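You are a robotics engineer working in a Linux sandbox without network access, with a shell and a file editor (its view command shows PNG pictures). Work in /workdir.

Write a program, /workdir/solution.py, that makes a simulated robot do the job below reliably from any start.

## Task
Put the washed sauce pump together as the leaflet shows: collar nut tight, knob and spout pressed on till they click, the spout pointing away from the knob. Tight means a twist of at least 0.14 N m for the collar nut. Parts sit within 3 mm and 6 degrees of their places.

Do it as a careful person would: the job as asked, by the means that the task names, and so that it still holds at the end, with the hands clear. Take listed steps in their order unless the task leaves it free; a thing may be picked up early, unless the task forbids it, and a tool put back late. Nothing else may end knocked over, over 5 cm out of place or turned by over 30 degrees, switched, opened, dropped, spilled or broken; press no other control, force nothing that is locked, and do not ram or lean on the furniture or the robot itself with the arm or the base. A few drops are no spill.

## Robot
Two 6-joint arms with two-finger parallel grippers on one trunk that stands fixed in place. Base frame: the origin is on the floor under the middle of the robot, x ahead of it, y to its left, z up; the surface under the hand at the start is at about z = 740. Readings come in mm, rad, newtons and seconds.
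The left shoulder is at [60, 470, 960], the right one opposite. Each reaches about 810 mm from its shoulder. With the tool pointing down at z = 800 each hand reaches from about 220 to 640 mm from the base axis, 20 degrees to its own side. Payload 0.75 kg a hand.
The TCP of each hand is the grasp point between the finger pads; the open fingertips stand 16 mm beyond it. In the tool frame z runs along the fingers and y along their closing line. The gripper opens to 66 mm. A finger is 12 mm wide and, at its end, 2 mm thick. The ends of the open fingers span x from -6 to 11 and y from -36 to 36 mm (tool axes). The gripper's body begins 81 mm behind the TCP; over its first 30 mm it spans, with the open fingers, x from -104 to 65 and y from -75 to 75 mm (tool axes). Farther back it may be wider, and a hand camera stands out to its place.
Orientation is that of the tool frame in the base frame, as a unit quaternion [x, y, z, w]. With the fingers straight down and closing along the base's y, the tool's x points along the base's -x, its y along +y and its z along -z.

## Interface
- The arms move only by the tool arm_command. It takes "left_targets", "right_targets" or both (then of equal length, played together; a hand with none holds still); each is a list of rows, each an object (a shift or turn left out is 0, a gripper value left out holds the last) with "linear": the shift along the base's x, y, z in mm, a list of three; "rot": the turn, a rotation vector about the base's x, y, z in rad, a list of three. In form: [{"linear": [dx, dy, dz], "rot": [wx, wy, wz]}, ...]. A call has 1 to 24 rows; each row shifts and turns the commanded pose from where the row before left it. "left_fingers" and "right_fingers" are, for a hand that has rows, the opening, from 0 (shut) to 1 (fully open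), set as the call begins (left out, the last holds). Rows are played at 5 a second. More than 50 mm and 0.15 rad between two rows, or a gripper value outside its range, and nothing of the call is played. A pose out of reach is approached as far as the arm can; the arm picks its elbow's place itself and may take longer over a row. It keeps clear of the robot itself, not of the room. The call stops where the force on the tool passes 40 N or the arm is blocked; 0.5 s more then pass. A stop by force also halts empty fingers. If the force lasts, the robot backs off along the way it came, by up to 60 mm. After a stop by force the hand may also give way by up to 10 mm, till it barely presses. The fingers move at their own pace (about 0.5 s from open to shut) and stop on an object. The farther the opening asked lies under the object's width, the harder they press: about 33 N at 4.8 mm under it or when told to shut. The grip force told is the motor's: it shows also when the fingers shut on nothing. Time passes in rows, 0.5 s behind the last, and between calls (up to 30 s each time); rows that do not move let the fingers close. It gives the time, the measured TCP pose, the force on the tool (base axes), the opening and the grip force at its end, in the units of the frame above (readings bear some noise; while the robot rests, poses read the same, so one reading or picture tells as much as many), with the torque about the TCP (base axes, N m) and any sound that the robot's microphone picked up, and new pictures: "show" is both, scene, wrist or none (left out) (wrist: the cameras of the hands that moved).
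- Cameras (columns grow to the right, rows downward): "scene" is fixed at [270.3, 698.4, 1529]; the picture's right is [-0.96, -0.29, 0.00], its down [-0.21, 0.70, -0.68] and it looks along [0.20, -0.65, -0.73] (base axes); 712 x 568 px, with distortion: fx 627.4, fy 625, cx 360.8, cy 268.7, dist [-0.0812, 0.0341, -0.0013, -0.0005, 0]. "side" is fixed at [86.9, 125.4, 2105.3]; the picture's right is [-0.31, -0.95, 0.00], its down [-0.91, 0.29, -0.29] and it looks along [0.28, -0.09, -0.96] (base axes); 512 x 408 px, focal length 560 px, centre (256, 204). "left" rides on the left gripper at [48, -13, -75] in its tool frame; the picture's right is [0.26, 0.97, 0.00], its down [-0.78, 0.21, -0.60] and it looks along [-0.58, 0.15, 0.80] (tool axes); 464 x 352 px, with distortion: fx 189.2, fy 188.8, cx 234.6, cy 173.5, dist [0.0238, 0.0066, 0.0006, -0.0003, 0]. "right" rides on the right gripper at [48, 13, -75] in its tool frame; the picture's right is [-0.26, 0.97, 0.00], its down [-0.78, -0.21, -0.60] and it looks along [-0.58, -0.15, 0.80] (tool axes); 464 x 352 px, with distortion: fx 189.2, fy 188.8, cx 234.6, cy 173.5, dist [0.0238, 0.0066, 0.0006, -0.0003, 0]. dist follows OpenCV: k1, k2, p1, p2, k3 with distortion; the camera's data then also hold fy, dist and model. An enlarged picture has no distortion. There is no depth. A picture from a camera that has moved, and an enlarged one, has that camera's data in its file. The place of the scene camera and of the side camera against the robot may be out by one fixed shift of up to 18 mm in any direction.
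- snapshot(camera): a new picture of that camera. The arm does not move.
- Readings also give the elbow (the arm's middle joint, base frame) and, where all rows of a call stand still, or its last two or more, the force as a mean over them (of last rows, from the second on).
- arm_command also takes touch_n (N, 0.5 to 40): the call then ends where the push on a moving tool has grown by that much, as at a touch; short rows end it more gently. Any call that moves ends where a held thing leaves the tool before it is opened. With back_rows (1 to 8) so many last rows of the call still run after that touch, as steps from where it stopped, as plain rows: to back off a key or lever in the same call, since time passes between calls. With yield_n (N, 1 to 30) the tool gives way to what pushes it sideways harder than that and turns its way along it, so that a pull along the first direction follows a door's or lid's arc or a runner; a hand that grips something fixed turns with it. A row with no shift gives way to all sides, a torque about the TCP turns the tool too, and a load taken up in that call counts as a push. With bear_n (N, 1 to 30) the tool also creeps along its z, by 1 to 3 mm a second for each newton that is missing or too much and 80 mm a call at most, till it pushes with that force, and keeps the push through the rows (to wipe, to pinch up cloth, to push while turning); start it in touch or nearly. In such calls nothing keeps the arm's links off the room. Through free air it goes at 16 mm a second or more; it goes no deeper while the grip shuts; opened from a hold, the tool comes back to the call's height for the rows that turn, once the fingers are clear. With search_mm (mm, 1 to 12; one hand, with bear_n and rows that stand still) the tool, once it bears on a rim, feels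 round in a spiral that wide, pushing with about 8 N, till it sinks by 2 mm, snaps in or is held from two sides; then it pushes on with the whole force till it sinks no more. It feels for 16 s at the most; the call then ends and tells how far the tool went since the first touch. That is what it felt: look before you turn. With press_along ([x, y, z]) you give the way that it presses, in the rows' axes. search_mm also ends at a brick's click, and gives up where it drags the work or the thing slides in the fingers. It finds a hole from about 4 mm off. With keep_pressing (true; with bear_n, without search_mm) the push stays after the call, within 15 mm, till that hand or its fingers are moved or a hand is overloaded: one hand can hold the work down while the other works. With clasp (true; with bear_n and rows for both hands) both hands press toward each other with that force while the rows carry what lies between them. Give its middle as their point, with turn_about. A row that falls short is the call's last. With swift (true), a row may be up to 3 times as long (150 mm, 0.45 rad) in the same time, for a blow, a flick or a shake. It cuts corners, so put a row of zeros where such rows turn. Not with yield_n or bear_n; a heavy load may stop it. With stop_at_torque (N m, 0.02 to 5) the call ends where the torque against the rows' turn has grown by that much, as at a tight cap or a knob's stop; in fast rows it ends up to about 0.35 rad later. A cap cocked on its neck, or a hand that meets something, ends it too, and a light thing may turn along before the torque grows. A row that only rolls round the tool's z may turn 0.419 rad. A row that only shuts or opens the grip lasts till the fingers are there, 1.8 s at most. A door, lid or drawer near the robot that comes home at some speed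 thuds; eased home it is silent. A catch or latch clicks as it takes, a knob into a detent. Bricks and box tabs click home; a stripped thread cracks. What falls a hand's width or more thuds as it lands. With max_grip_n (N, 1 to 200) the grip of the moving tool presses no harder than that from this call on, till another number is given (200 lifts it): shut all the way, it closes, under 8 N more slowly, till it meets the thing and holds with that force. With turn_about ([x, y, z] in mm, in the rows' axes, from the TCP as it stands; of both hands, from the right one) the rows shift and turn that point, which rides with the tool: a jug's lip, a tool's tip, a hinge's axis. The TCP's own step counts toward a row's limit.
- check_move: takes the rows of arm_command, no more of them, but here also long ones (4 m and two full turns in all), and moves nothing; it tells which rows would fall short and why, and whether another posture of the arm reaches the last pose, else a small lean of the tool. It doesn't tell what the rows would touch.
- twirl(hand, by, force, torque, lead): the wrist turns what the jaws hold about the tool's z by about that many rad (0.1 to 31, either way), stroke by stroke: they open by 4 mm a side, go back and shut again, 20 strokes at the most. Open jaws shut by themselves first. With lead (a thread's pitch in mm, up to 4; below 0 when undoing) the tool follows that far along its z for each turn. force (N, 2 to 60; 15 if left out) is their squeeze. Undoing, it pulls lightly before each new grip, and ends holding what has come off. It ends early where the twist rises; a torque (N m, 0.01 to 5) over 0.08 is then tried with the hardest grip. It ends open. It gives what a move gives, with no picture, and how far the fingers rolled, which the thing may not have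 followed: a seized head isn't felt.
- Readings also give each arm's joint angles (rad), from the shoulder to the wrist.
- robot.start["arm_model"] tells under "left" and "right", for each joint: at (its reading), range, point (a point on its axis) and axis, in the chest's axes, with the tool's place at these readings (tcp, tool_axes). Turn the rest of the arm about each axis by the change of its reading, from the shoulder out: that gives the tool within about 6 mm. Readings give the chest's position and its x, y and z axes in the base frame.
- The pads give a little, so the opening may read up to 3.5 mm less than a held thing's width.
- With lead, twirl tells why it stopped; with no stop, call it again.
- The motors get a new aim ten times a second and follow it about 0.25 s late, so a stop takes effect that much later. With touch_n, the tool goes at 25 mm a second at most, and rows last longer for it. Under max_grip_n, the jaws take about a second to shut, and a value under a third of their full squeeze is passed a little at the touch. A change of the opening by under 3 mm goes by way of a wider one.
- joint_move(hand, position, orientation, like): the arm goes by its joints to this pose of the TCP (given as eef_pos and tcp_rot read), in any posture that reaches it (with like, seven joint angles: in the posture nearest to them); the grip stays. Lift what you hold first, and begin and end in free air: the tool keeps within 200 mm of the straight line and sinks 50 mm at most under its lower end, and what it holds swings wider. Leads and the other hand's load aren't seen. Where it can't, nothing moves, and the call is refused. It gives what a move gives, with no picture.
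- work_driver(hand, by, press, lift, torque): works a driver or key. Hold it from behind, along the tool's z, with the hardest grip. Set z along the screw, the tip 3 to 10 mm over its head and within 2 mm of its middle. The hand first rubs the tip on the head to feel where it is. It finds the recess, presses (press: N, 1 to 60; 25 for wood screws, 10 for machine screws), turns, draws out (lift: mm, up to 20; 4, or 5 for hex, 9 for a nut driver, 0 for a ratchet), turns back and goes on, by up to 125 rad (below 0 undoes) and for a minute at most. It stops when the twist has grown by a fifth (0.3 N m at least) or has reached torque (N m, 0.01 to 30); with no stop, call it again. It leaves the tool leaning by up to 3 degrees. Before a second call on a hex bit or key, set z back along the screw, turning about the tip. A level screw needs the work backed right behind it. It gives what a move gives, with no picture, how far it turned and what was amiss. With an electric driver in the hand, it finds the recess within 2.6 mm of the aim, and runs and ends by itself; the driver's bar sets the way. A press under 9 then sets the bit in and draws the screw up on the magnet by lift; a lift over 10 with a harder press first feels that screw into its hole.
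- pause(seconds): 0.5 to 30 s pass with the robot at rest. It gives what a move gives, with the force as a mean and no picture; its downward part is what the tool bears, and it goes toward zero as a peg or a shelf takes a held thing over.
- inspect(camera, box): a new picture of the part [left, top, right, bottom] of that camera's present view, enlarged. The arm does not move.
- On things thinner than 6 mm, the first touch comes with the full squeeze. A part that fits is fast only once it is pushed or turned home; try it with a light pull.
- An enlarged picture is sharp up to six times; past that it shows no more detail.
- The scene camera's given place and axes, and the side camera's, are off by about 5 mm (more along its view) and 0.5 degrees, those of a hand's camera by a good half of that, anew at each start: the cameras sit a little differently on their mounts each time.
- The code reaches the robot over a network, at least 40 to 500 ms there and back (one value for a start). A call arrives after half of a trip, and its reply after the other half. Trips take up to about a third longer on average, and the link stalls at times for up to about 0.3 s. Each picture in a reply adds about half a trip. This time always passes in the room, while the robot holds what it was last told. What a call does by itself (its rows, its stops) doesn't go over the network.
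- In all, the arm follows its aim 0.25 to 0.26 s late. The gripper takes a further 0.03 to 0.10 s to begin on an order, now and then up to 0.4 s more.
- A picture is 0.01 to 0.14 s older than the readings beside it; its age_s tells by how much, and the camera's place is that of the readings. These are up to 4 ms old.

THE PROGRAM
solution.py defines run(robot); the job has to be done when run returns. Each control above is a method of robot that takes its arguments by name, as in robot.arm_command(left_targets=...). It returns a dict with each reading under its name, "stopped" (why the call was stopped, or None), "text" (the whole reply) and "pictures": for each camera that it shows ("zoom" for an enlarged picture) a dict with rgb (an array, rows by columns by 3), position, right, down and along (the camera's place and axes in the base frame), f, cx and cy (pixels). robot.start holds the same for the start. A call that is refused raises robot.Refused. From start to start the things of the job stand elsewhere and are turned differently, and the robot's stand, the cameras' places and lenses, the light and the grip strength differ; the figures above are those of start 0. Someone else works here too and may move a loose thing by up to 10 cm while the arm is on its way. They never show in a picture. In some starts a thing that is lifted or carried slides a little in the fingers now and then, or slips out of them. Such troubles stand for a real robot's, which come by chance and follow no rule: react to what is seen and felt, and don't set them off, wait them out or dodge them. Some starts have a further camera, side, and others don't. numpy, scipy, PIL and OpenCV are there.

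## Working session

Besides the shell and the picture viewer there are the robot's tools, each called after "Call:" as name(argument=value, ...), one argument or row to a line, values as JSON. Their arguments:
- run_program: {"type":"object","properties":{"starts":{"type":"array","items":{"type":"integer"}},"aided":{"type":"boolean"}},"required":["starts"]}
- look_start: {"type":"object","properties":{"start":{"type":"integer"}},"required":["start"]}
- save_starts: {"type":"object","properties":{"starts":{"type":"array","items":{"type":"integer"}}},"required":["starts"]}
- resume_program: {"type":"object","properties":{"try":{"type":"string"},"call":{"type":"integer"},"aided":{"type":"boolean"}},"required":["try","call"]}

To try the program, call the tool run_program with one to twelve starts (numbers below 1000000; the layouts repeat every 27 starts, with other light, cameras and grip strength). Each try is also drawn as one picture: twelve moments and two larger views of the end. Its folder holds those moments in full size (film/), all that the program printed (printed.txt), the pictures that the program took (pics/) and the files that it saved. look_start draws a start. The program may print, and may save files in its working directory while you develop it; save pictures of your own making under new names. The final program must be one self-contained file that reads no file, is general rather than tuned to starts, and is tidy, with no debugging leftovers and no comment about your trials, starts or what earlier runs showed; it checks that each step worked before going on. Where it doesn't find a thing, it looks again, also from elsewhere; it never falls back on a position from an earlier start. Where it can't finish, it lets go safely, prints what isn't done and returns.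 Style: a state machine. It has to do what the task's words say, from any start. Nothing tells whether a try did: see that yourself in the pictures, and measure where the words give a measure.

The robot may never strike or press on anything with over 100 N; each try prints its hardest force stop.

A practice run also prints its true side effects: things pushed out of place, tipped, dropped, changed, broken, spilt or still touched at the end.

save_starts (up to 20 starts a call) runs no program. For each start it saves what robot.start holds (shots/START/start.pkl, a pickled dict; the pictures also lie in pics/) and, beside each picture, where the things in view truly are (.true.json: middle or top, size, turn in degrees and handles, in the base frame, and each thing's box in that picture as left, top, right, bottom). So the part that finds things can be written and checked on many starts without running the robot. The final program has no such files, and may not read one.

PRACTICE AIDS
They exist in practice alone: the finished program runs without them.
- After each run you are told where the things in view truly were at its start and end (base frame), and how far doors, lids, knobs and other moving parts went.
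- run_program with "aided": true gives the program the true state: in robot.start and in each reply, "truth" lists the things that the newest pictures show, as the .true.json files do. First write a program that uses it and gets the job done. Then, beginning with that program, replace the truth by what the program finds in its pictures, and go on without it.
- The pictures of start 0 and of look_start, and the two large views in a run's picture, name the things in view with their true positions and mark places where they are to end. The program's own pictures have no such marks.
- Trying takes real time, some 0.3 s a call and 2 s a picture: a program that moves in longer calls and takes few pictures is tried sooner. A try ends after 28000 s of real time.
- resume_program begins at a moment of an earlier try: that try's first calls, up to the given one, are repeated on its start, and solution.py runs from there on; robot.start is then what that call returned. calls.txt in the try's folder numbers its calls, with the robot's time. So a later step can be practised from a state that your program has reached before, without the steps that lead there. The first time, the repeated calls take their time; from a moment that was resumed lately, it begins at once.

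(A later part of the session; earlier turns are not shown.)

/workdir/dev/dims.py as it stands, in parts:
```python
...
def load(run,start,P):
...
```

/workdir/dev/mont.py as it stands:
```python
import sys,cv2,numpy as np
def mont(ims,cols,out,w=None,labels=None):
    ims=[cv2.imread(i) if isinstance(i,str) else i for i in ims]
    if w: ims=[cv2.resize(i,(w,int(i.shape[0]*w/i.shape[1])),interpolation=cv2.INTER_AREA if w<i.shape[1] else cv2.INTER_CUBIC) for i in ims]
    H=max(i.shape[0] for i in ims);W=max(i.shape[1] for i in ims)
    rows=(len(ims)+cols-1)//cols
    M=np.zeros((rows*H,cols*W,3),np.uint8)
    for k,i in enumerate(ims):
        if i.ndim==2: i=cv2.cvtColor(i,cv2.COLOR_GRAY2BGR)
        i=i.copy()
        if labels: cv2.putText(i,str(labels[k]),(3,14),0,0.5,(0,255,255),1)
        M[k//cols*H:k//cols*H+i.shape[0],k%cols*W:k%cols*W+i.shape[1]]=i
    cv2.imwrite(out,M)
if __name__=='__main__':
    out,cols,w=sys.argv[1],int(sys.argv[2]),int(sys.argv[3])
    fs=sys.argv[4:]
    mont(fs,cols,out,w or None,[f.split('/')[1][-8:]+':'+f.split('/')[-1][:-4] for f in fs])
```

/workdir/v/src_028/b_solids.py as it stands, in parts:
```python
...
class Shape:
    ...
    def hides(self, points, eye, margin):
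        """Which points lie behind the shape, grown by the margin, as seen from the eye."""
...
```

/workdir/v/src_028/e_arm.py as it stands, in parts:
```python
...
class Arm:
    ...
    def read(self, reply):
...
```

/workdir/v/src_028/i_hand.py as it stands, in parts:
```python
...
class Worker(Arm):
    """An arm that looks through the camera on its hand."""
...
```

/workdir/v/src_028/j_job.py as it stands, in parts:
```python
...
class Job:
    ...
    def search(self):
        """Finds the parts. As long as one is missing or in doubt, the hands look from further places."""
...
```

View /workdir/v/a.png

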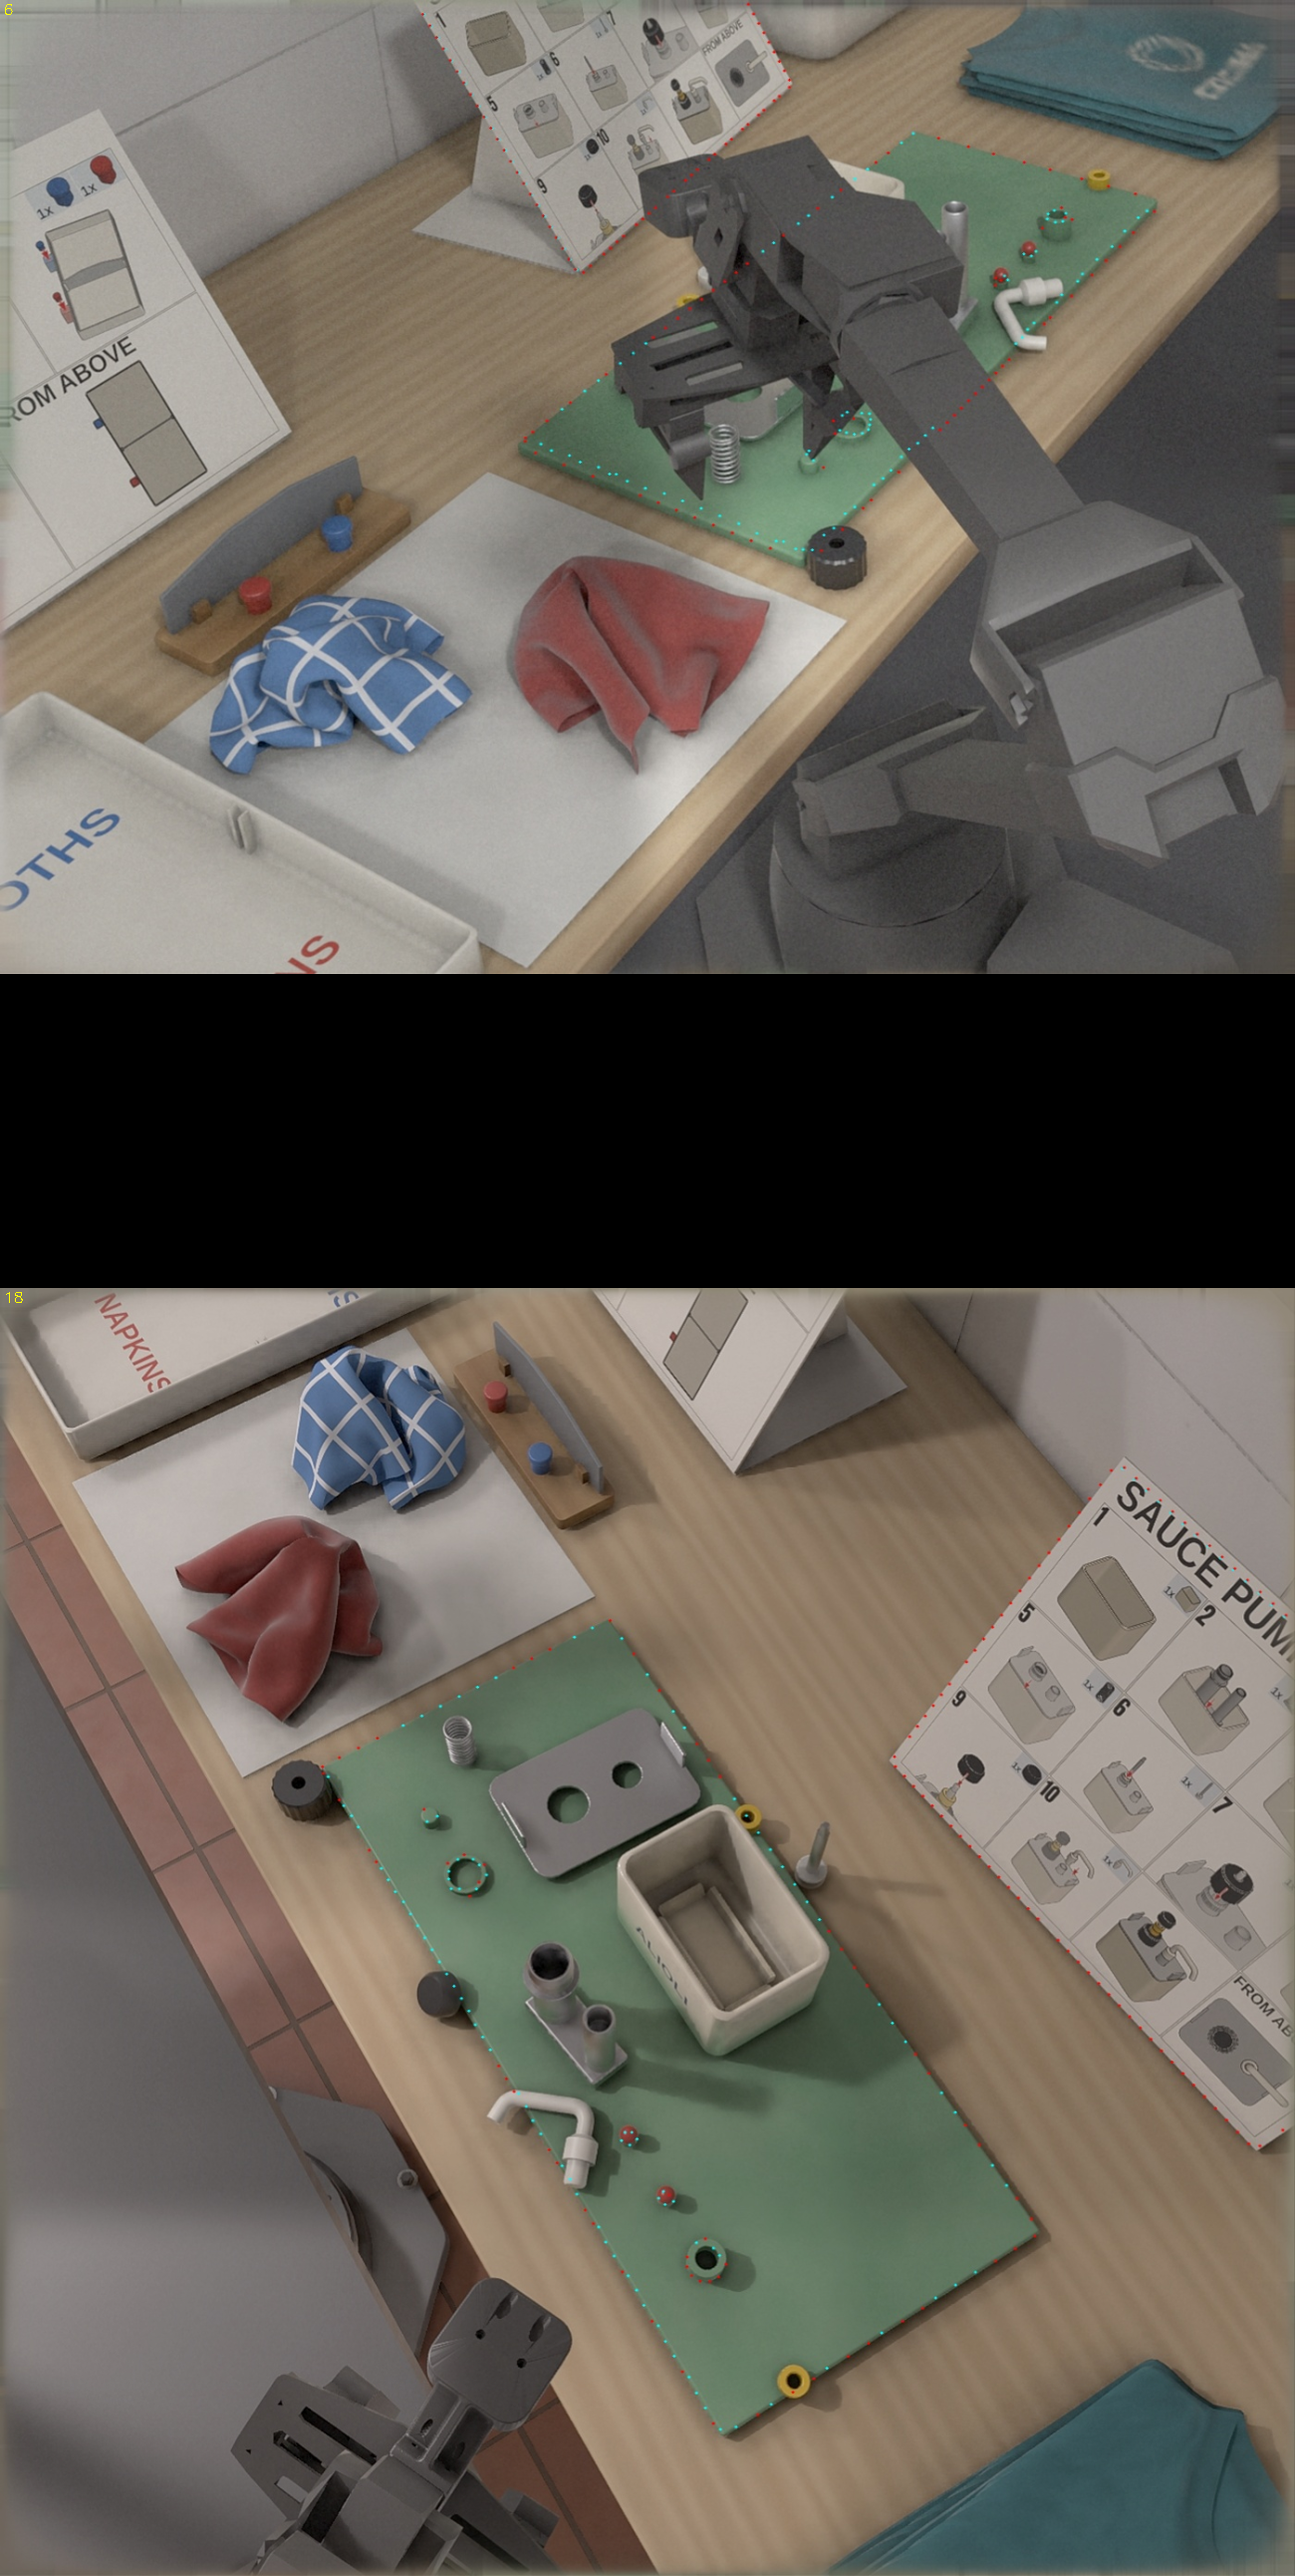

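```bash
cd /workdir; cat src/i_hand.py
```

```text
# ---------------------------------------------------------------- what an arm does by sight

AROUND = np.r_[np.eye(3), -np.eye(3)]


class Worker(Arm):
    """An arm that looks through the camera on its hand."""

    def __init__(self, robot, name, eye):
        super().__init__(robot, name)
        self.camera, self.scene, self.held, self.held_width = Camera(robot, name, self.eye), None, None, 0
        self.mate = self.post = None
        homes = [np.array([a, -0.9, 2.25, 0, 1.5, 0]) for a in (0.5, 0, -0.6, -1.2)]
        self.home, self.parked, self.knows_fingers = min(homes, key=lambda q: self.hides(q, eye)), False, False

    def hides(self, q, eye):
        """The share of the table that the arm hides from an eye."""
        shoulder, elbow, wrist, tool = (self.links.frames(q)[i][:3, 3] - eye for i in (1, 2, 3, 6))
        line = np.vstack([np.linspace(a, b, 7) for a, b in ((shoulder, elbow), (elbow, wrist), (wrist, tool))])
        ways = unit(grid(np.linspace(280, 710, 10), np.linspace(-420, 400, 16), [BOARD_TOP]) - eye)
        return (norm(np.cross(ways[:, None], line)) < [48] * 16 + [75, 85, 70, 45, 30]).any(1).mean()

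    def gaps(self, points):
        """How far points are from this hand and its forearm."""
        elbow, wrist = (T[:3, 3] for T in self.links.frames(self.q)[2:4])
        forearm = norm(points[:, None] - np.linspace(elbow, wrist, 8)).min(1) - 45
        return np.min([forearm] + [part.distance(points) for part in (self.hand, *self.fingers)], 0)

    def park(self):
        self.post = None
        if not self.parked:
            if self.scene:
                self.follow(way_between(self.scene, self, self.home))
            self.jump(self.home)
        self.parked = True

    def travel(self, H, opening=None):
        """Takes the hand to a pose and sees where it is; first to a place above, while that is in much doubt."""
        self.parked, self.post, q = False, None, self.links.joints(H)
        if np.trace(self.links.pose_doubt(q)[:3, :3]) > 12 ** 2:
            self.follow(way_between(self.scene, self, q + (0, -0.3, 0.2, 0, 0.1, 0)), opening=opening)
            self.orient()
        self.follow(way_between(self.scene, self, self.links.joints(H)), opening=opening)
        return self.orient()

    @property
    def screens(self):
        return self.fingers + self.scene.things + ([] if self.mate.parked else [self.mate.hand, *self.mate.fingers])

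    def look_at(self, *things, points=(), border=12):
        points = np.vstack([apply(t.T, t.shape.touch) for t in things] + list(points))
        return (self.post or self.camera).close_up((points[:, None] + border * AROUND).reshape(-1, 3), self.screens)

    def find_fingers(self, view):
        """Learns how the camera sits on the hand."""
        poses = hunt([view], self.fingers, self.eye, scatter(1500, 7, 0), 2)
        self.knows_fingers = best_fit([view], self.fingers, self.eye, poses, spread(3, 0.3), (5, 4, 3, 3)) > 0.5

    def orient(self):
        """Takes a wide picture and learns from it where the hand is."""
        view, board = self.camera.whole(self.screens), self.scene.board
        if not self.knows_fingers and not self.held:
            self.find_fingers(view)
        marks = [thing for thing in self.scene.things if thing not in (self.held, self.mate.held)]
        doubt, expected = self.links.pose_doubt(self.q), self.hand.T
        mm, degrees = np.sqrt(np.diag(doubt)).reshape(2, 3) / [[1], [DEG]]
        tries, cell = (8000, 6) if norm(degrees) > 3 else (1200, 3)
        steps = scatter(tries, np.minimum(2 * mm, 8), 2.7 * degrees)
        poses = [expected] + hunt([view], marks, self.hand, steps, cell, cell - 1)
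        if best_fit([view], marks, self.hand, poses, inv(doubt), (2 * cell, cell + 1, 4, 3)) < 0.3:
            self.hand.T = expected
            return view
        loose = {thing: thing.T for thing in marks if thing is not board and not thing.parent}
        free = {self.hand: inv(doubt), **{thing: spread((2.5, 2.5, 1), (1, 1, 1.5)) for thing in loose}}
        left = fit([view], marks, free, (5, 4, 3, 3), 250)[:6, :6]
        self.links.learn(self.q, self.hand.T, left)
        for thing, T in loose.items():
            thing.T = T
        return view

    def overview(self, target, height):
        """A sharp view of the table round a target, from as nearly above it as the arm allows."""
        toward, choices = unit((self.links.shoulder - target) * (0.5, 1, 0)), []
        for slant in 0.3, 0.55, 0.8, 1.1:
            cost, H = vantage(self.scene, self, target + height * (Z + slant * toward), target, 50)
            choices.append((cost + 12 * slant, H))
        self.travel(min(choices, key=lambda choice: choice[0])[1], 66)
        fingers = [Thing(finger.shape, finger.T, margin=finger.margin) for finger in self.fingers]
        view = self.camera.mosaic(target + 0.75 * height * ALL_ROUND[:, :3, 0], 0.9, fingers)
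        view.eye = Thing(None, view.eye.T)
        return view

    @property
    def holds(self):
        return self.held is not None and self.width > 0.3 * self.held_width

    @property
    def pads(self):
        return self.hand.T @ shift((3, 0, 9))

    def see_held(self, view, much=1.0):
        """Fits the held part, which may have slid and turned between the fingers."""
        part, share = self.held, 1
        slips = [((6, 0.3, 6), (0.7, 22, 0.7))] + [((1.5, 0.6, 1.5), (9, 4, 9))] * (part.shape in (BODY, SPOUT))

        def follow(mm, degrees, tries=500):
            return track([view], [part], part, self.pads, mm, degrees, tries), part.T

        if view.plain(part)[0] is view:
            share, T = follow(np.array([2, 0.6, 2]) * much, np.array([1.5, 5, 1.5]) * much)
        if share < 0.68:
            results = [(share + 0.065, T)]
            for slip in slips:
                part.T = T
                follow(*slip, 7000)
                results.append(follow((1.5, 0.6, 1.5), 2.5, 1000))
            share, part.T = max(results, key=lambda r: r[0])
        if share < 0.35 or not self.holds:
            raise Trouble(f"the {part.name} is not in the fingers as it should be")

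    def see_pump(self, view, much=1.0):
        """Fits the jar with all that is in it, or else a watching eye to it. Gives False if it isn't where it was."""
        jar, pump = self.scene.jar, self.scene.pump
        if sum(elbow_room(line.pixels()[0]) @ line.border for line in outlines([view], pump, 250)) < 15:
            return True
        mover = view.eye if view.eye.rides(jar) else jar
        was, top, results = mover.T, jar.T @ shift(JAR_RIM * Z), []
        level = turn(np.clip(swing(jar.T[:3, 2], Z), -0.005, 0.005) * (mover is jar), top[:3, 3])
        for wide in 1, 3:
            mover.T = level @ was
            mm, degrees = np.array([(2.5 * wide, 2.5 * wide, 1.5 * wide), (0.4, 0.4, 1.5 * wide)]) * much
            results.append((track([view], pump, mover, top, mm, degrees, 500 * wide ** 2) - 0.03 * wide, mover.T))
            if results[-1][0] > 0.57:
                break
        share, mover.T = max(results, key=lambda r: r[0])
        if share < 0.37:
            mover.T = was
            return False
        fit([view], pump, {mover: spread_at(mover.T, top, 1, 0.2), **self.scene.rattle()}, (5, 4, 3, 3), 300)
        return True

    def go_to_pump(self, H, opening):
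        """Takes the hand to a pose near the pump, and finds the pump from there."""
        view = self.travel(H, opening)
        if not self.see_pump(view) and not self.scene.find_pump([view]):
            raise Trouble("the pump is not where it was")

    def watch(self, target):
        """Takes up a post beside the pump. From there on, the camera's place is reckoned from the pump."""
        if not self.post:
            self.go_to_pump(lookout(self.scene, self, self.mate, target), 66)
            self.post = Camera(self.robot, self.name, Thing(None, inv(self.scene.jar.T) @ self.eye.T, self.scene.jar))
            self.view_of_pump(*self.scene.pump)

    def view_of_pump(self, *things, **window):
        """A close view of some of the pump, which is fitted to it."""
        view = self.look_at(*things, **window)
        if not self.see_pump(view, 0.6):
            self.post = None
            raise Trouble("the pump is not where it was")
        return view

    def gauge(self, thing, point, doubt):
        """Sees from both hands where the held part is against a point of the pump."""
        part, jar, things = self.held, self.scene.jar, self.scene.pump + [self.held]
        frame, near = shift(apply(thing.T, point)), apply(thing.T, point + 35 * AROUND)
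        views = [self.look_at(part, points=near), self.mate.view_of_pump(part, points=near, border=8)]
        self.see_held(views[0], 0.4)
        track(views, things, jar, frame, doubt, np.array([0.15, 0.15, 0.4]) * doubt, int(700 * doubt))
        free = {jar: spread_at(jar.T, frame, 1.5, (0.3, 0.3, 1)), views[1].eye: spread_at(views[1].eye.T, frame, 0.5, 0.1),
                part: spread_at(part.T, self.pads, (1.5, 0.7, 1.5), (1.5, 4, 1.5)), **self.scene.rattle()}
        fit(views, things, free, (7, 5, 4, 3), 300)

    def take_hold(self, part, pick):
        """Goes in from nearby and shuts the fingers on the part."""
        grasp = pick.twin @ pick.grasp
        back, opening = -8 * (part.T @ grasp)[:3, 2], best_opening(self.scene, part, part.T @ grasp, pick.width)
        if abs(opening - self.width) > 2:
            self.grip(opening)
        self.settle(backed(part.T @ grasp, NEAR), back, 2.5, 3.5)
        if part.rides(self.scene.jar):
            self.view_of_pump(part, border=30)
        elif track([self.look_at(part)], [part], part, shift(apply(part.T @ grasp, 8 * Z)), 1.5, 1) < 0.35:
            raise Trouble(f"the {part.name} is no longer in front of the hand")
        self.settle(part.T @ grasp, back, 1.6, 1.6)
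        self.grip(0, part.squeeze)
        if not max(pick.width - 6, 0.5) < self.width < pick.width + 4:
            raise Trouble(f"the fingers shut to {self.width:.0f} mm on the {part.name}")

    def grab(self, part, pick):
        """Takes hold of the part and lifts it."""
        self.take_hold(part, pick)
        grasp = pick.twin @ pick.grasp
        off = step_to(pose(), inv(self.hand.T) @ part.T @ grasp) * (1, 0, 1, 0, 1, 0 if part.shape is LID else 1)
        part.parent, part.local = self.hand, nudge(pose(), off) @ inv(pick.grasp if part.shape is BALL else grasp)
        self.held, self.held_width, self.exerts = part, self.width, np.r_[part.weight * Z, 0, 0, 0]
        self.glide(shift(45 * Z) @ self.hand.T)
        self.see_held(self.look_at(part))

    def line_up(self, place, stage, twin):
        """Brings the held part over its place by sight."""
        part = self.held
        for attempt in range(7):
            self.settle(place.pose(stage) @ twin @ inv(part.local), 8 * Z, 0.9 * part.slack, 2.5)
            self.gauge(*place.stages[stage][:2], 1.2)
            miss = step_to(part.T @ inv(twin), place.pose(stage))
            if norm(miss[:2]) < part.slack + 0.15 * attempt and norm(miss[3:]) < (2 + 0.4 * attempt) * DEG:
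                return
            if norm(miss[3:]) > 12 * DEG:
                break
        raise Trouble(f"the {part.name} can't be lined up")

    def lower(self, place, twin):
        """Takes the held part down to where it is let go. Where it catches on a rim, it is stirred till it slips over."""
        part, self.clicked = self.held, False
        goal = place.pose(-1) @ twin @ inv(part.local)
        rim = (place.pose(-2) - place.pose(-1))[2, 3] - 6

        def height():
            return (self.hand.T - goal)[2, 3]

        def stir(radii, heights):
            ways = about(2, np.arange(len(radii)))[:, :3, 0]
            self.glide(*[shift(r * way + z * Z) @ goal for r, way, z in zip(radii, ways, heights)], pace=6, free=False)

        def work_down(to):
            for radius in 2.5, 3.5, 5:
                if height() > to and place.base is not self.scene.board:
                    stir(radius * np.sin(np.linspace(0, np.pi, 22)), height() - np.linspace(-2, 7, 22))
            if height() > to:
                raise Trouble(f"the {part.name} doesn't go in")

        if rim > 8:
            stir(part.stir * np.r_[0, 0, 0, 0.3, 0.6, [1] * 6, 0.5, 0], rim - np.minimum(np.arange(13) - 1, 8))
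            work_down(rim - 3)
        self.exerts = np.zeros(6)
        self.glide(goal, pace=4, free=False)
        work_down(place.play)

    def drag(self, way):
        """Pulls what the fingers hold so far along the table, aiming beyond by as much as the arm gives."""
        goal, beyond = shift(way) @ self.hand.T, np.zeros(3)
        for _ in range(3):
            self.glide(shift(beyond) @ goal, pace=6, free=False)
            beyond = np.clip(beyond + (goal - self.hand.T)[:3, 3] * (1, 1, 0), -28, 28)
        self.glide(self.hand.T, free=False)

    def press(self):
        """Presses the held part down ever harder till it clicks. The fingers may be in the way: then they hold higher."""

        def push(force):
            self.exerts[2] = -force
            self.glide(shift((self.hand.T - H)[2, 3] * Z) @ H, free=False)

        for most in 24, 36, 45:
            H = self.hand.T
            with contextlib.suppress(Trouble):
                while not self.clicked and -self.exerts[2] < most and norm(self.force) < 34:
                    push(4 - self.exerts[2])
            push(-self.exerts[2] / 3)
            push(0)
            if self.clicked:
                return
            T = self.held.T
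            self.grip(self.width + 8)
            self.settle(shift(2.5 * Z) @ H, 6 * Z, 1.5, 1)
            self.grip(0)
            self.held.T = T
        raise Trouble(f"the {self.held.name} doesn't click")

    def swing(self, axis, grasp, first, last, **options):
        """Takes the hand round the z axis of a pose, from one angle to another."""
        angles = np.linspace(first, last, int(abs(last - first) / 0.13) + 2)[1:]
        self.glide(*(axis @ about(2, angles) @ grasp), pace=45, **options)

    def let_go(self, base=None):
        part, self.held, self.exerts = self.held, None, np.zeros(6)
        self.grip(best_opening(self.scene, part, self.hand.T, self.width + 1.5))
        if part:
            part.attach(base)

    def back_off(self):
        self.glide(backed(self.hand.T, NEAR), backed(self.hand.T, FAR), pace=15)
```

```bash
cd /workdir; cat src/e_arm.py; sed -n 1,75p src/c_shapes.py | grep -n -i -A12 'HAND\|FINGER' | tail -32
```

```text
# ---------------------------------------------------------------- one arm

UPPER, CROOK, FORE, HAND = np.hypot(59.55, 300), np.arctan2(59.55, 300), 300.0, 199.75
LOWEST = np.array([-3.054, -1.815, 0.035, -3.054, -1.833, -3.054])
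HIGHEST = np.array([3.054, 1.222, 3.107, 3.054, 2.199, 3.054])
STIFFNESS = np.array([100, 220, 220, 55, 110, 25])


def weight_on(q):
    """Roughly the torque that the arm's weight puts on each joint (N m)."""
    (_, _, _, s3, s4, _), (_, _, _, c3, c4, _) = np.sin(q).T, np.cos(q).T
    s, c = np.sin(q.T[1] + q.T[2]), np.cos(q.T[1] + q.T[2])
    elbow = 4 * s + 0.8 * (s * c4 + c * c3 * s4)
    return np.array([0 * s, 6 * np.sin(q.T[1] + CROOK) + elbow, elbow, -0.8 * s * s3 * s4,
                     0.8 * (c * s4 + s * c3 * c4), 0 * s]).T


class Linkage:
    """Where joint readings truly put a hand: the arm's geometry, with errors that are learnt from its camera.

    The errors are a step of the whole arm, an offset and a sag of each joint, and a passing step of the hand.
    """
    PASSING = np.r_[[1.5] * 3, [0.5 * DEG] * 3] ** 2
    GRAIN = np.r_[[0.4] * 3, [0.08 * DEG] * 3] ** 2

    def __init__(self, side, q):
        self.side, self.shoulder = side, np.array([60, -470 * side, 960.0])
        self.errors = np.zeros(24)
        self.doubt = np.diag(np.r_[np.r_[[30] * 3, np.array([0.5, 0.5, 0.7, 0.7, 0.7, 1, 4, 3, 4]) * DEG,
                                         0, 0.002, 0.002, 0.015, 0.015, 0] ** 2, self.PASSING])
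        self.learn(q, self.true_pose(q), inv(inv(self.pose_doubt(q)) + spread(12, 90)))

    def frames(self, q):
        """The frames of the six joints and of the tool, by the book."""
        q, s = np.asarray(q).T, self.side
        links = (shift(self.shoulder) @ about(2, s * q[0]), about(1, q[1]),
                 shift((59.55, 0, 300)) @ about(1, q[2] - np.pi / 2), shift(FORE * X) @ about(0, s * q[3]),
                 about(1, q[4]), about(0, s * q[5]), shift(HAND * X) @ about(1, np.pi / 2))
        return list(itertools.accumulate(links, np.matmul))

    def jacobian(self, q):
        *joints, tool = self.frames(q)
        axes = np.array([T[:3, k] * (1 if k == 1 else self.side) for T, k in zip(joints, (2, 1, 1, 0, 1, 0))])
        return np.c_[np.cross(axes, tool[:3, 3] - np.array(joints)[:, :3, 3]), axes].T

    def book_joints(self, T):
        """Joint angles for tool poses by the book, always with the wrist bent the same way."""
        wrist = T[..., :3, 3] - HAND * T[..., :3, 2] - self.shoulder
        way, span = np.arctan2(wrist[..., 1], wrist[..., 0]), np.clip(norm(wrist), 20, UPPER + FORE - 1e-3)
        slope = angle(wrist, Z)
        upper = slope - np.arccos((UPPER ** 2 + span ** 2 - FORE ** 2) / (2 * UPPER * span)) - CROOK
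        fore = slope + np.arccos((FORE ** 2 + span ** 2 - UPPER ** 2) / (2 * FORE * span))
        M = about(1, np.pi / 2 - fore) @ about(2, -way) @ T
        return np.stack([self.side * way, upper, fore - upper,
                         self.side * np.arctan2(M[..., 1, 2], -M[..., 2, 2]),
                         np.arccos(np.clip(M[..., 0, 2], -1, 1)),
                         self.side * np.arctan2(M[..., 0, 1], -M[..., 0, 0])], -1)

    def offsets(self, q, errors):
        return errors[6:12] + errors[12:18] * weight_on(q)

    def ends(self, errors):
        return shift(errors[:3]) @ turn(errors[3:6], self.shoulder), nudge(np.eye(4), errors[18:])

    def true_pose(self, q, errors=None):
        errors = self.errors if errors is None else errors
        base, hand = self.ends(errors)
        return base @ self.frames(q + self.offsets(q, errors))[-1] @ hand

    def joints(self, T):
        """The readings at which the hand truly has these poses."""
        base, hand = self.ends(self.errors)
        true = self.book_joints(inv(base) @ T @ inv(hand))
        return true - self.offsets(true - self.offsets(true, self.errors), self.errors)

    def slopes(self, q):
        T = self.true_pose(q)
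        return np.array([step_to(T, self.true_pose(q, self.errors + 1e-5 * e)) for e in np.eye(24)]).T / 1e-5

    def pose_doubt(self, q):
        J = self.slopes(q)
        return J @ self.doubt @ J.T

    def learn(self, q, T, doubt):
        """Takes in that the hand was seen at T, which leaves it in so much doubt."""
        J = self.slopes(q)
        before = J @ self.doubt @ J.T
        gain = self.doubt @ J.T @ inv(before)
        for _ in range(4):
            self.errors = self.errors + gain @ step_to(self.true_pose(q), T)
        self.doubt = self.doubt - gain @ (before - doubt) @ gain.T
        self.doubt = (self.doubt + self.doubt.T) / 2

    def forget(self, moved):
        """Lets the passing error fade as the joints move."""
        kept = np.r_[np.ones(18), np.full(6, np.exp(-moved / 0.6))]
        self.errors, self.doubt = self.errors * kept, self.doubt * np.outer(kept, kept)
        self.doubt[18:, 18:] += np.diag((1 - kept[18:] ** 2) * self.PASSING + (moved > 0) * self.GRAIN)


class Lag:
    """How far a motor must aim past its joint to move it: sag and friction, both learnt as the arm moves."""
    SAG = np.array([0, 2.7, 2.4, 13, 10.5, 0]) / 1000
    DRAG = np.array([[4.5, 4.5, 5.5, 1.2, 1.5, 3.3], [0, 1.05, 0, 0, 0, 0]]) / 1000
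    SCATTER = np.array([1.0, 2.6, 5, 3, 4.3, 4]) / 1000

    def __init__(self):
        self.learnt = np.tile([0.0, 1.0], (6, 1))
        self.doubt = np.array([np.diag([s, 0.25]) ** 2 for s in self.SCATTER])

    def terms(self, q, way):
        return np.c_[np.ones(6), way * (self.DRAG[0] + self.DRAG[1] * abs(weight_on(q)))]

    def lead(self, q, way):
        return dot(self.terms(q, way), self.learnt) - self.SAG * weight_on(q)

    def unsettle(self, much):
        self.doubt[:, 0, 0] += much * self.SCATTER ** 2

    def learn(self, q, way, lead, joints):
        terms = self.terms(q, way)
        spread_ = dot(self.doubt, terms[:, None])
        gain = joints[:, None] * spread_ / (dot(spread_, terms) + self.SCATTER ** 2)[:, None]
        self.learnt += gain * np.clip(lead - self.lead(q, way), -5 * self.SCATTER, 5 * self.SCATTER)[:, None]
        self.doubt -= gain[:, :, None] * spread_[:, None]


class Trouble(Exception):
    """Something didn't go as planned."""


class Arm:
    """Moves one arm by its joints, making up for their friction, and keeps track of its hand."""

    def __init__(self, robot, name):
        self.robot, self.name, self.side = robot, name, 1 if name == "right" else -1
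        self.q = np.delete(robot.start[name + "_joint angles"], 2)
        self.links = Linkage(self.side, self.q)
        self.hand, self.clicked = Thing(PALM, margin=3), False
        self.fingers = [Thing(shape, None, self.hand, 1.2) for shape in FINGERS]
        self.read(robot.start)
        self.eye = Thing(None, inv(self.links.frames(self.q)[-1]) @ told_pose(robot.start["pictures"][name]), self.hand)
        self.aim, self.way, self.lag = self.q, np.zeros(6), Lag()
        self.exerts = np.zeros(6)

    def read(self, reply):
        q = np.delete(reply[self.name + "_joint angles"], 2)
        missing = reply[self.name + "_eef_pos"] - self.links.frames(q)[-1][:3, 3]
        q += np.clip(np.linalg.pinv(self.links.jacobian(q)[:3]) @ missing, -5e-4, 5e-4)
        self.links.forget(norm(q - self.q))
        self.q, self.hand.T = q, self.links.true_pose(q)
        self.force, self.torque = (np.array(reply[self.name + key]) for key in ("_wrist_force", "_ft_torque"))
        self.width, self.reply = reply[self.name + "_gripper_width"], reply
        self.clicked |= any(sound in str(reply.get("heard")) for sound in ("snap", "click"))
        for finger, side in zip(self.fingers, (1, -1)):
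            finger.local = shift(side * self.width / 2 * Y)

    def jump(self, q):
        """Lets the robot find its own way to these joint angles, which also tells where it aims."""
        T = self.links.frames(q)[-1]
        self.read(self.robot.joint_move(hand=self.name, position=T[:3, 3].tolist(), like=np.insert(q, 2, 0).tolist(),
                                        orientation=Rotation.from_matrix(T[:3, :3]).as_quat().tolist()))
        self.aim, self.way = q, np.zeros(6)

    def send(self, aims, opening=None, **options):
        """Has the motors aim at these joint angles in turn."""
        poses, rows = self.links.frames(np.vstack([self.aim, *aims]))[-1], []
        for step in map(step_to, poses, poses[1:]):
            n = int(max(norm(step[:3]) / 49, norm(step[3:]) / 0.147)) + 1
            rows += [{"linear": (step[:3] / n).tolist(), "rot": (step[3:] / n).tolist()}] * n
        if opening is not None:
            options[self.name + "_fingers"] = float(np.clip(opening / 66, 0, 1))
        for first in range(0, len(rows), 24):
            self.read(self.robot.arm_command(**{self.name + "_targets": rows[first:first + 24]}, **options))
            if why := self.reply["stopped"]:
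                self.aim = self.q
                if "is now the measured" not in why:
                    self.jump(self.q + self.lag.lead(self.q, 0))
                raise Trouble(f"the {self.name} arm was {why}")
        self.aim = aims[-1]

    def give(self, q):
        """How far the joints give under the force and torque that the hand is to exert."""
        return self.exerts * np.repeat((0.001, 1), 3) @ self.links.jacobian(q) / STIFFNESS

    def follow(self, path, free=True, **options):
        """Takes the joints along a path. In free air, where they come to rest tells how they lag."""
        aims, last, driven, start = [], self.q, np.zeros(6, bool), self.q
        for q in path:
            moves = abs(q - last) > 0.5 * Lag.SCATTER
            self.way, last = np.where(moves, np.sign(q - last), self.way), np.where(moves, q, last)
            driven |= moves
            aims.append(q + self.lag.lead(q, self.way) + self.give(q))
        self.lag.unsettle(0.05 + min(2 * norm(path[-1] - start), 1))
        self.send(aims, **options)
        if free:
            self.lag.learn(self.q, self.way, self.aim - self.q - self.give(self.q), driven)

    def line(self, goals, pace):
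        """The joint path that takes the hand straight to each of these poses, at so many mm a row."""
        poses = [self.hand.T]
        for goal in goals:
            step = step_to(poses[-1], goal)
            n = int(max(norm(step[:3]), 250 * norm(step[3:])) / pace) + 1
            poses += [nudge(poses[-1], share * step) for share in np.arange(1, n + 1) / n]
        return np.unwrap(self.links.joints(np.array(poses)), axis=0)[1:]

    def glide(self, *goals, pace=10, **options):
        self.follow(self.line(goals, pace), **options)

    def settle(self, goal, run_up, across, up):
        """Comes to a pose from one side, a few times over if the hand comes to rest too far from it."""
        for attempt in range(5):
            self.glide(shift(run_up) @ goal, shift(run_up / 2) @ goal, goal)
            miss = step_to(self.hand.T, goal) / (1 + 0.15 * attempt)
            if norm(miss[:2]) < across and abs(miss[2]) < up:
                break

    def grip(self, opening, force=200):
        self.send([self.aim] * 2, opening, max_grip_n=force)
24-              [(-27, -54), (-20, -62), (-19, -78), (18, -78), (18, -58)])
25:    return Shape(*[Hull("black", [(x, side * y, z) for x, z in plate for y in finger_sides(z)], 2) for plate in plates])
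26-
27-
28:def finger_balls():
29:    """Balls (x, y, z, radius) that fill one finger."""
30-    balls = []
31-    for z in 15, 12, 8, 3, -3, -10, -18, -28, -40, -52, -66:
32:        inner, outer = finger_sides(z)
33-        r, back, front = (outer - inner) / 2, max(-1.5 - 0.361 * (16 - z), -27), 8 + 0.26 * (16 - z)
34-        balls += [(x, inner + r, z, r) for x in np.linspace(back + r, front - r, 3)]
35-    return np.array(balls)
36-
37-
38-BOARD = Shape(Lathe("green", slab(2.5, -12, 0, 1.2), core=(137.2, 307), pitch=6),
39-              Lathe("green", tube(8.5, 14, 0, 22), (-85, -200, 0)), Lathe("green", tube(13.4, 17, 0, 7), (-85, 160, 0)),
40-              Lathe("green", slab(7.3, -1, 11.7, 1), (-85, 218, 0)),
41-              *[Lathe("green", tube(4, 6.3, 0, 9), (-85, y, 0)) for y in (-92, -145)])
42-LEAFLET = Shape(Hull("white", [(x + t, y, z) for x, z in ((0, 0), (134, 265)) for t in (0, 1.5) for y in (-210, 210)], 12))
43-JAR = Shape(Lathe("cream", [(0, 0), (9.1, 0), (14, 4.9), (14, 93.5), (12.7, JAR_RIM), (9.8, JAR_RIM), (8.5, 93.5),
44-                            (8.5, JAR_FLOOR), (0, JAR_FLOOR)], core=(61, 36)),
--
66:FINGERS = finger_shape(1), finger_shape(-1)
67-PALM = Shape(box("black", (-39, -76, -103), (26, 76, -78), 30), box("black", (-45, -32, -215), (32, 32, -103), 30),
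68-             box("black", (-114, -26, -132), (-43, 26, -88), 30), box("black", (26, -28, -100), (65, 28, -68), 30))
69-TRUNK = box("black", (-300, -700, 0), (182, 700, 836), 900)
70:FINGER_BALLS = finger_balls()
71-PALM_BALLS = np.array([(x, y, -91, 14) for x in (-8, 5) for y in np.linspace(-64, 64, 7)]
72-                      + [(x, y, -91, 14) for x in (-26, 14) for y in (-20, 20)]
73-                      + [(x, y, z, 17) for x, z in ((-98, -104), (-76, -115)) for y in (-11, 11)]
74-                      + [(-52, 0, -118, 14), (-26, 0, -115, 20), (34, 0, -92, 13), (52, -14, -81, 14), (52, 14, -81, 14)]
75-                      + [(0, 0, z, 33) for z in (-135, -165, -200)])
```

```bash
cd /workdir; ls shots | tr '\n' ' '; cat dev/rp.py | head -40; cat > dev/t_home.py <<'E'
exec(open('/workdir/dev/ov.py').read())
class R: pass
seen={}
for f in glob.glob('/workdir/shots/*/start.pkl'): seen[int(f.split('/')[-2])]=f
for f in glob.glob('/workdir/runs/*/start.pkl'):
    import re
    m=re.search(r'start(\d+)/',f)
    if m: seen.setdefault(int(m.group(1)),f)
for n in sorted(seen):
    r=R();r.start=pickle.load(open(seen[n],'rb'))
    P=r.start['pictures']
    if 'scene' not in P: continue
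    eye=np.array(P['scene']['position'])
    out=[]
    for nm in 'left','right':
        w=Worker(r,nm,eye)
        out.append((w.home[0],round(w.hides(w.home,eye),2), round(w.hides(w.home,np.array(P['side']['position'])),2) if 'side' in P else None))
    print(n,eye.round(),np.round(P['side']['position']) if 'side' in P else None,*[' '.join(map(str,o)) for o in out],sep=' | ')
E
python3 dev/t_home.py
```

```text
0 1 10 1027 1029 1031 1033 1035 1037 1039 1041 1043 11 12 13 14 15 16 17 18 19 2 27 27000 27012 28 29 3 30 31 32 4 5 54 55 6 7 8 81 9 import sys;sys.path.insert(0,'/workdir/dev')
import glob,os
for _f in sorted(glob.glob('/workdir/src/*.py'))+['/workdir/dev/h.py']: exec(compile(open(_f).read(),_f,'exec'))
from mont import mont
def rdir(r): return sorted(glob.glob(f'/workdir/runs/*{r}'))[-1]
def replay(r,ck,out='/workdir/v/rp'):
    d=rdir(r);f=sorted(glob.glob(f'{d}/ck/{ck}*.pkl'))[0];job=_load(f,Spy(None,int(os.path.basename(f).split('_')[0]),out,d));SPY.job=job;return job
def rec(r,n): return pickle.load(open(f'{rdir(r)}/rec/{n:03d}.pkl','rb'))
def snap(r,n,d=None):
    "view and things as they were believed after picture n"
    S=pickle.load(open(f'{d or rdir(r)}/dbg/{n:03d}.pkl','rb'));shapes={p.name:p for p in make_parts()} if not hasattr(snap,'s') else snap.s;snap.s=shapes
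    th=[]
    for name,T,held in S['things']:
        t=copy.copy(shapes[name]) if name in shapes else Thing(BOARD if name=='board' else LEAFLET);t.local=T;t.name=name;t.held=held;th.append(t)
    F=[Thing(s,T,None,1.2) for s,T in zip(FINGERS*2,S['fingers'])]
    for f in F: f.name='finger'
    v=View(list(rec(r,n)[2]['pictures'].values())[0],Thing(None,S['eye']),th+F);v.n=n;v.things={t.name:t for t in th};return v
def fitdims(samples,build,p,rounds=(10,8,6,5,4,3,3,3),fixed=(),known=spread(1.5,3)):
    "samples: (view,thing); build(dict)->Shape"
    from scipy.spatial import cKDTree
    keys=[k for k in p if k not in fixed];B=lambda p: build(types.SimpleNamespace(**p))
    for reach in rounds:
        S=B(p);E=[B(dict(p,**{k:p[k]+1e-4})).edge for k in keys];tr=[cKDTree(e) for e in E];L=[]
        for v,t in samples:
            t.shape=S;l=outlines([v],[t],500)
            if not l: continue
            l=l[0];l.measure(reach);J=[]
            for e,k in zip(E,tr):
                d,j=k.query(l.points);J.append(dot(((e[j]-l.points)*1e4*(d<.01)[:,None])@t.T[:3,:3].T,l.pull))
            l.J=np.c_[l.lever(t),np.array(J).T];l.c=np.r_[6*len(L)+np.arange(6),np.arange(-len(keys),0)];L.append(l)
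        N=6*len(L)+len(keys);step=np.zeros(N)
        for w in np.geomspace(.6*reach,max(.2*reach,.8),6):
            H=np.diag(np.r_[np.tile(np.diag(known),len(L)),np.ones(len(keys))/.5**2]);g=np.zeros(N)
            for l in L:
                t,wt=l.match(l.J@step[l.c],w);W=l.J.T*(wt/max(.6,w/2)**2);H[np.ix_(l.c,l.c)]+=W@l.J;g[l.c]+=W@t
            step=np.linalg.solve(H,g)
        for l in L: l.thing.T=nudge(l.thing.T,step[l.c[:6]])
        for k,x in zip(keys,step[-len(keys):]): p[k]+=x
    S=B(p)
    for v,t in samples: t.shape=S
0 | [ 270.  698. 1529.] | [  87.  125. 2105.] | 0.5 0.0 0.0 | 0.5 0.0 0.0
1 | [-330.  658. 2234.] | [ 639.  297. 1724.] | -1.2 0.02 0.0 | 0.5 0.0 0.0
2 | [ 241.  726. 1481.] | [ 597.   60. 2132.] | 0.5 0.0 0.0 | 0.5 0.0 0.0
3 | [ 324.  935. 1613.] | [ 631. -151. 1827.] | 0.5 0.0 0.0 | 0.5 0.0 0.0
4 | [ 259.  721. 1484.] | [ 334.  109. 1796.] | 0.5 0.0 0.0 | 0.5 0.0 0.0
5 | [ 698. -530. 1540.] | [ 329. -117. 1803.] | 0.5 0.0 0.0 | 0.5 0.0 0.0
6 | [ 123. 1064. 1551.] | [ 510.  -83. 1797.] | -1.2 0.0 0.0 | 0.5 0.0 0.0
7 | [ 411. 1295. 1700.] | [ 270.   98. 1721.] | 0.5 0.0 0.0 | 0.5 0.0 0.0
8 | [ 682. -642. 1486.] | [ 313.  192. 1741.] | 0.5 0.0 0.0 | 0.5 0.0 0.0
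9 | [ 632. -473. 1637.] | [ 243.   37. 1773.] | 0.5 0.0 0.0 | 0.5 0.0 0.0
10 | [ 458. -502. 1528.] | [ 180.  342. 2044.] | 0.5 0.0 0.01 | 0.5 0.0 0.0
11 | [ 699.  371. 1632.] | [ 303. -187. 1814.] | 0.5 0.0 0.0 | 0.5 0.0 0.0
12 | [ 417.  661. 1517.] | [ 328.  298. 2090.] | 0.5 0.0 0.0 | 0.5 0.0 0.0
13 | [-529.  842. 1827.] | [ 246. -353. 1746.] | 0.5 0.28 0.0 | 0.5 0.0 0.0
14 | [ 781.  429. 1650.] | [ 300.    2. 1811.] | 0.5 0.0 0.0 | 0.5 0.0 0.0
15 | [ 234.  617. 1390.] | [ 207.  237. 2110.] | -0.6 0.0 0.0 | 0.5 0.0 0.0
16 | [ 196.  715. 1435.] | [ 477.  144. 1784.] | -1.2 0.0 0.0 | 0.5 0.0 0.0
17 | [ 230.  784. 1370.] | [ 526.  364. 2091.] | -1.2 0.0 0.0 | 0.5 0.0 0.0
18 | [ 729.  920. 1592.] | [ 349. -296. 1782.] | 0.5 0.0 0.0 | 0.5 0.0 0.0
19 | [ 322.  603. 1538.] | [ 600. -440. 2046.] | 0.5 0.0 0.0 | 0.5 0.0 0.0
27 | [ 357.  817. 1907.] | [ 286.   27. 1791.] | 0.5 0.0 0.0 | 0.5 0.0 0.0
28 | [ 548.  758. 1439.] | [ 136.   30. 2099.] | 0.5 0.0 0.0 | 0.5 0.0 0.0
29 | [ 260.  748. 1458.] | [  81.   93. 1739.] | 0.5 0.0 0.0 | 0.5 0.0 0.0
30 | [ 446.  942. 1621.] | [ 685. -146. 1817.] | 0.5 0.0 0.0 | 0.5 0.0 0.0
31 | [ 239. 1098. 1558.] | [ 173.   70. 1766.] | 0.5 0.0 0.0 | 0.5 0.0 0.0
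32 | [  -9. -600. 1908.] | [ 619.   67. 1791.] | 0.5 0.0 0.0 | -1.2 0.0 0.0
33 | [ 149.  699. 1453.] | None | -1.2 0.0 None | 0.5 0.0 None
34 | [ 488. -577. 1596.] | None | 0.5 0.0 None | 0.5 0.0 None
35 | [ 168.  526. 1497.] | None | -0.6 0.0 None | 0.5 0.0 None
36 | [ 540. -518. 1623.] | None | 0.5 0.0 None | 0.5 0.0 None
37 | [ 261.  712. 1408.] | [ 404. -172. 1724.] | 0.5 0.0 0.0 | 0.5 0.0 0.0
38 | [ 602. -581. 1659.] | None | 0.5 0.0 None | 0.5 0.0 None
39 | [ 277.  650. 1478.] | [ 405. -213. 1729.] | 0.5 0.0 0.0 | 0.5 0.0 0.0
40 | [-284.  453. 1773.] | [ 259. -326. 1763.] | -0.6 0.02 0.0 | 0.5 0.0 0.0
41 | [ 681. -460. 1613.] | [ 122. -120. 1750.] | 0.5 0.0 0.0 | 0.5 0.0 0.0
42 | [ 396.  864. 1689.] | [  61. -195. 2129.] | 0.5 0.0 0.0 | 0.5 0.0 0.01
43 | [ 684. -410. 1595.] | None | 0.5 0.0 None | 0.5 0.0 None
44 | [  54.  874. 1759.] | None | -1.2 0.01 None | 0.5 0.0 None
45 | [ 516.  977. 1542.] | [  -1. -103. 2066.] | 0.5 0.0 0.0 | 0.5 0.0 0.0
46 | [ 611.  648. 1501.] | None | 0.5 0.0 None | 0.5 0.0 None
47 | [ 316.  742. 1475.] | [ 232.  122. 2175.] | 0.5 0.0 0.0 | 0.5 0.0 0.0
48 | [ 673.  676. 1852.] | [  81. -130. 2100.] | 0.5 0.0 0.0 | 0.5 0.0 0.0
49 | [ 451.  739. 1381.] | [ 267. -180. 1746.] | 0.5 0.0 0.0 | 0.5 0.0 0.0
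51 | [-348. 1102. 1741.] | [ 255. -437. 1800.] | 0.5 0.43 0.0 | 0.5 0.0 0.0
52 | [ 425.  704. 1452.] | None | 0.5 0.0 None | 0.5 0.0 None
53 | [  15. 1001. 1571.] | None | -1.2 0.18 None | 0.5 0.0 None
54 | [ 548.  862. 1866.] | [ 244. -204. 1734.] | 0.5 0.0 0.0 | 0.5 0.0 0.0
55 | [ 631. -364. 1609.] | [ 188. -288. 2047.] | 0.5 0.0 0.0 | 0.5 0.0 0.0
57 | [ 326.  653. 1396.] | [ 615. -254. 1817.] | 0.5 0.0 0.0 | 0.5 0.0 0.0
59 | [ 714. -526. 1536.] | [ 176.  863. 1127.] | 0.5 0.0 0.0 | 0.5 0.0 0.0
60 | [ 159. 1015. 1641.] | None | -1.2 0.0 None | 0.5 0.0 None
64 | [ 730. -322. 1613.] | [ 245.  104. 1731.] | 0.5 0.0 0.0 | 0.5 0.0 0.0
66 | [ 434.  724. 1447.] | [ 394. -113. 1754.] | 0.5 0.0 0.0 | 0.5 0.0 0.0
68 | [ 254. 1024. 1669.] | [ 248.  289. 1768.] | 0.5 0.0 0.0 | 0.5 0.0 0.0
70 | [ 672.  921. 1722.] | [  74.  -66. 2093.] | 0.5 0.0 0.0 | 0.5 0.0 0.0
81 | [ 669. 1036. 1656.] | [  58.  243. 2086.] | 0.5 0.0 0.01 | 0.5 0.0 0.0
95 | [ 750.  534. 1598.] | None | 0.5 0.0 None | 0.5 0.0 None
1027 | [ 413. -453. 1578.] | [ 505.   95. 1776.] | 0.5 0.0 0.0 | 0.5 0.0 0.0
1029 | [ 437.  692. 1902.] | [ 200.  146. 2129.] | 0.5 0.0 0.0 | 0.5 0.0 0.0
1031 | [ 217.  743. 1429.] | [ 519. -254. 1761.] | -1.2 0.0 0.0 | 0.5 0.0 0.0
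1033 | [ 596.  600. 1384.] | [ 376. -334. 1719.] | 0.5 0.0 0.0 | 0.5 0.0 0.0
1035 | [ 764. -560. 1514.] | [  82.  105. 2086.] | 0.5 0.0 0.0 | 0.5 0.0 0.0
1037 | [ 762. -487. 1656.] | [ 181.  -10. 2149.] | 0.5 0.0 0.0 | 0.5 0.0 0.0
1039 | [ 450.  667. 1407.] | [ 107. -178. 1744.] | 0.5 0.0 0.0 | 0.5 0.0 0.0
1041 | [ 510.  602. 1449.] | [ 374.   71. 1813.] | 0.5 0.0 0.0 | 0.5 0.0 0.0
1043 | [ 182.  974. 1698.] | [ -44.  107. 2046.] | -1.2 0.0 0.0 | 0.5 0.0 0.0
27000 | [ 168.  558. 1616.] | [ 311. -108. 1774.] | -0.6 0.0 0.0 | 0.5 0.0 0.0
27012 | [ 352.  728. 1414.] | [ 476.  129. 1780.] | 0.5 0.0 0.0 | 0.5 0.0 0.0
```

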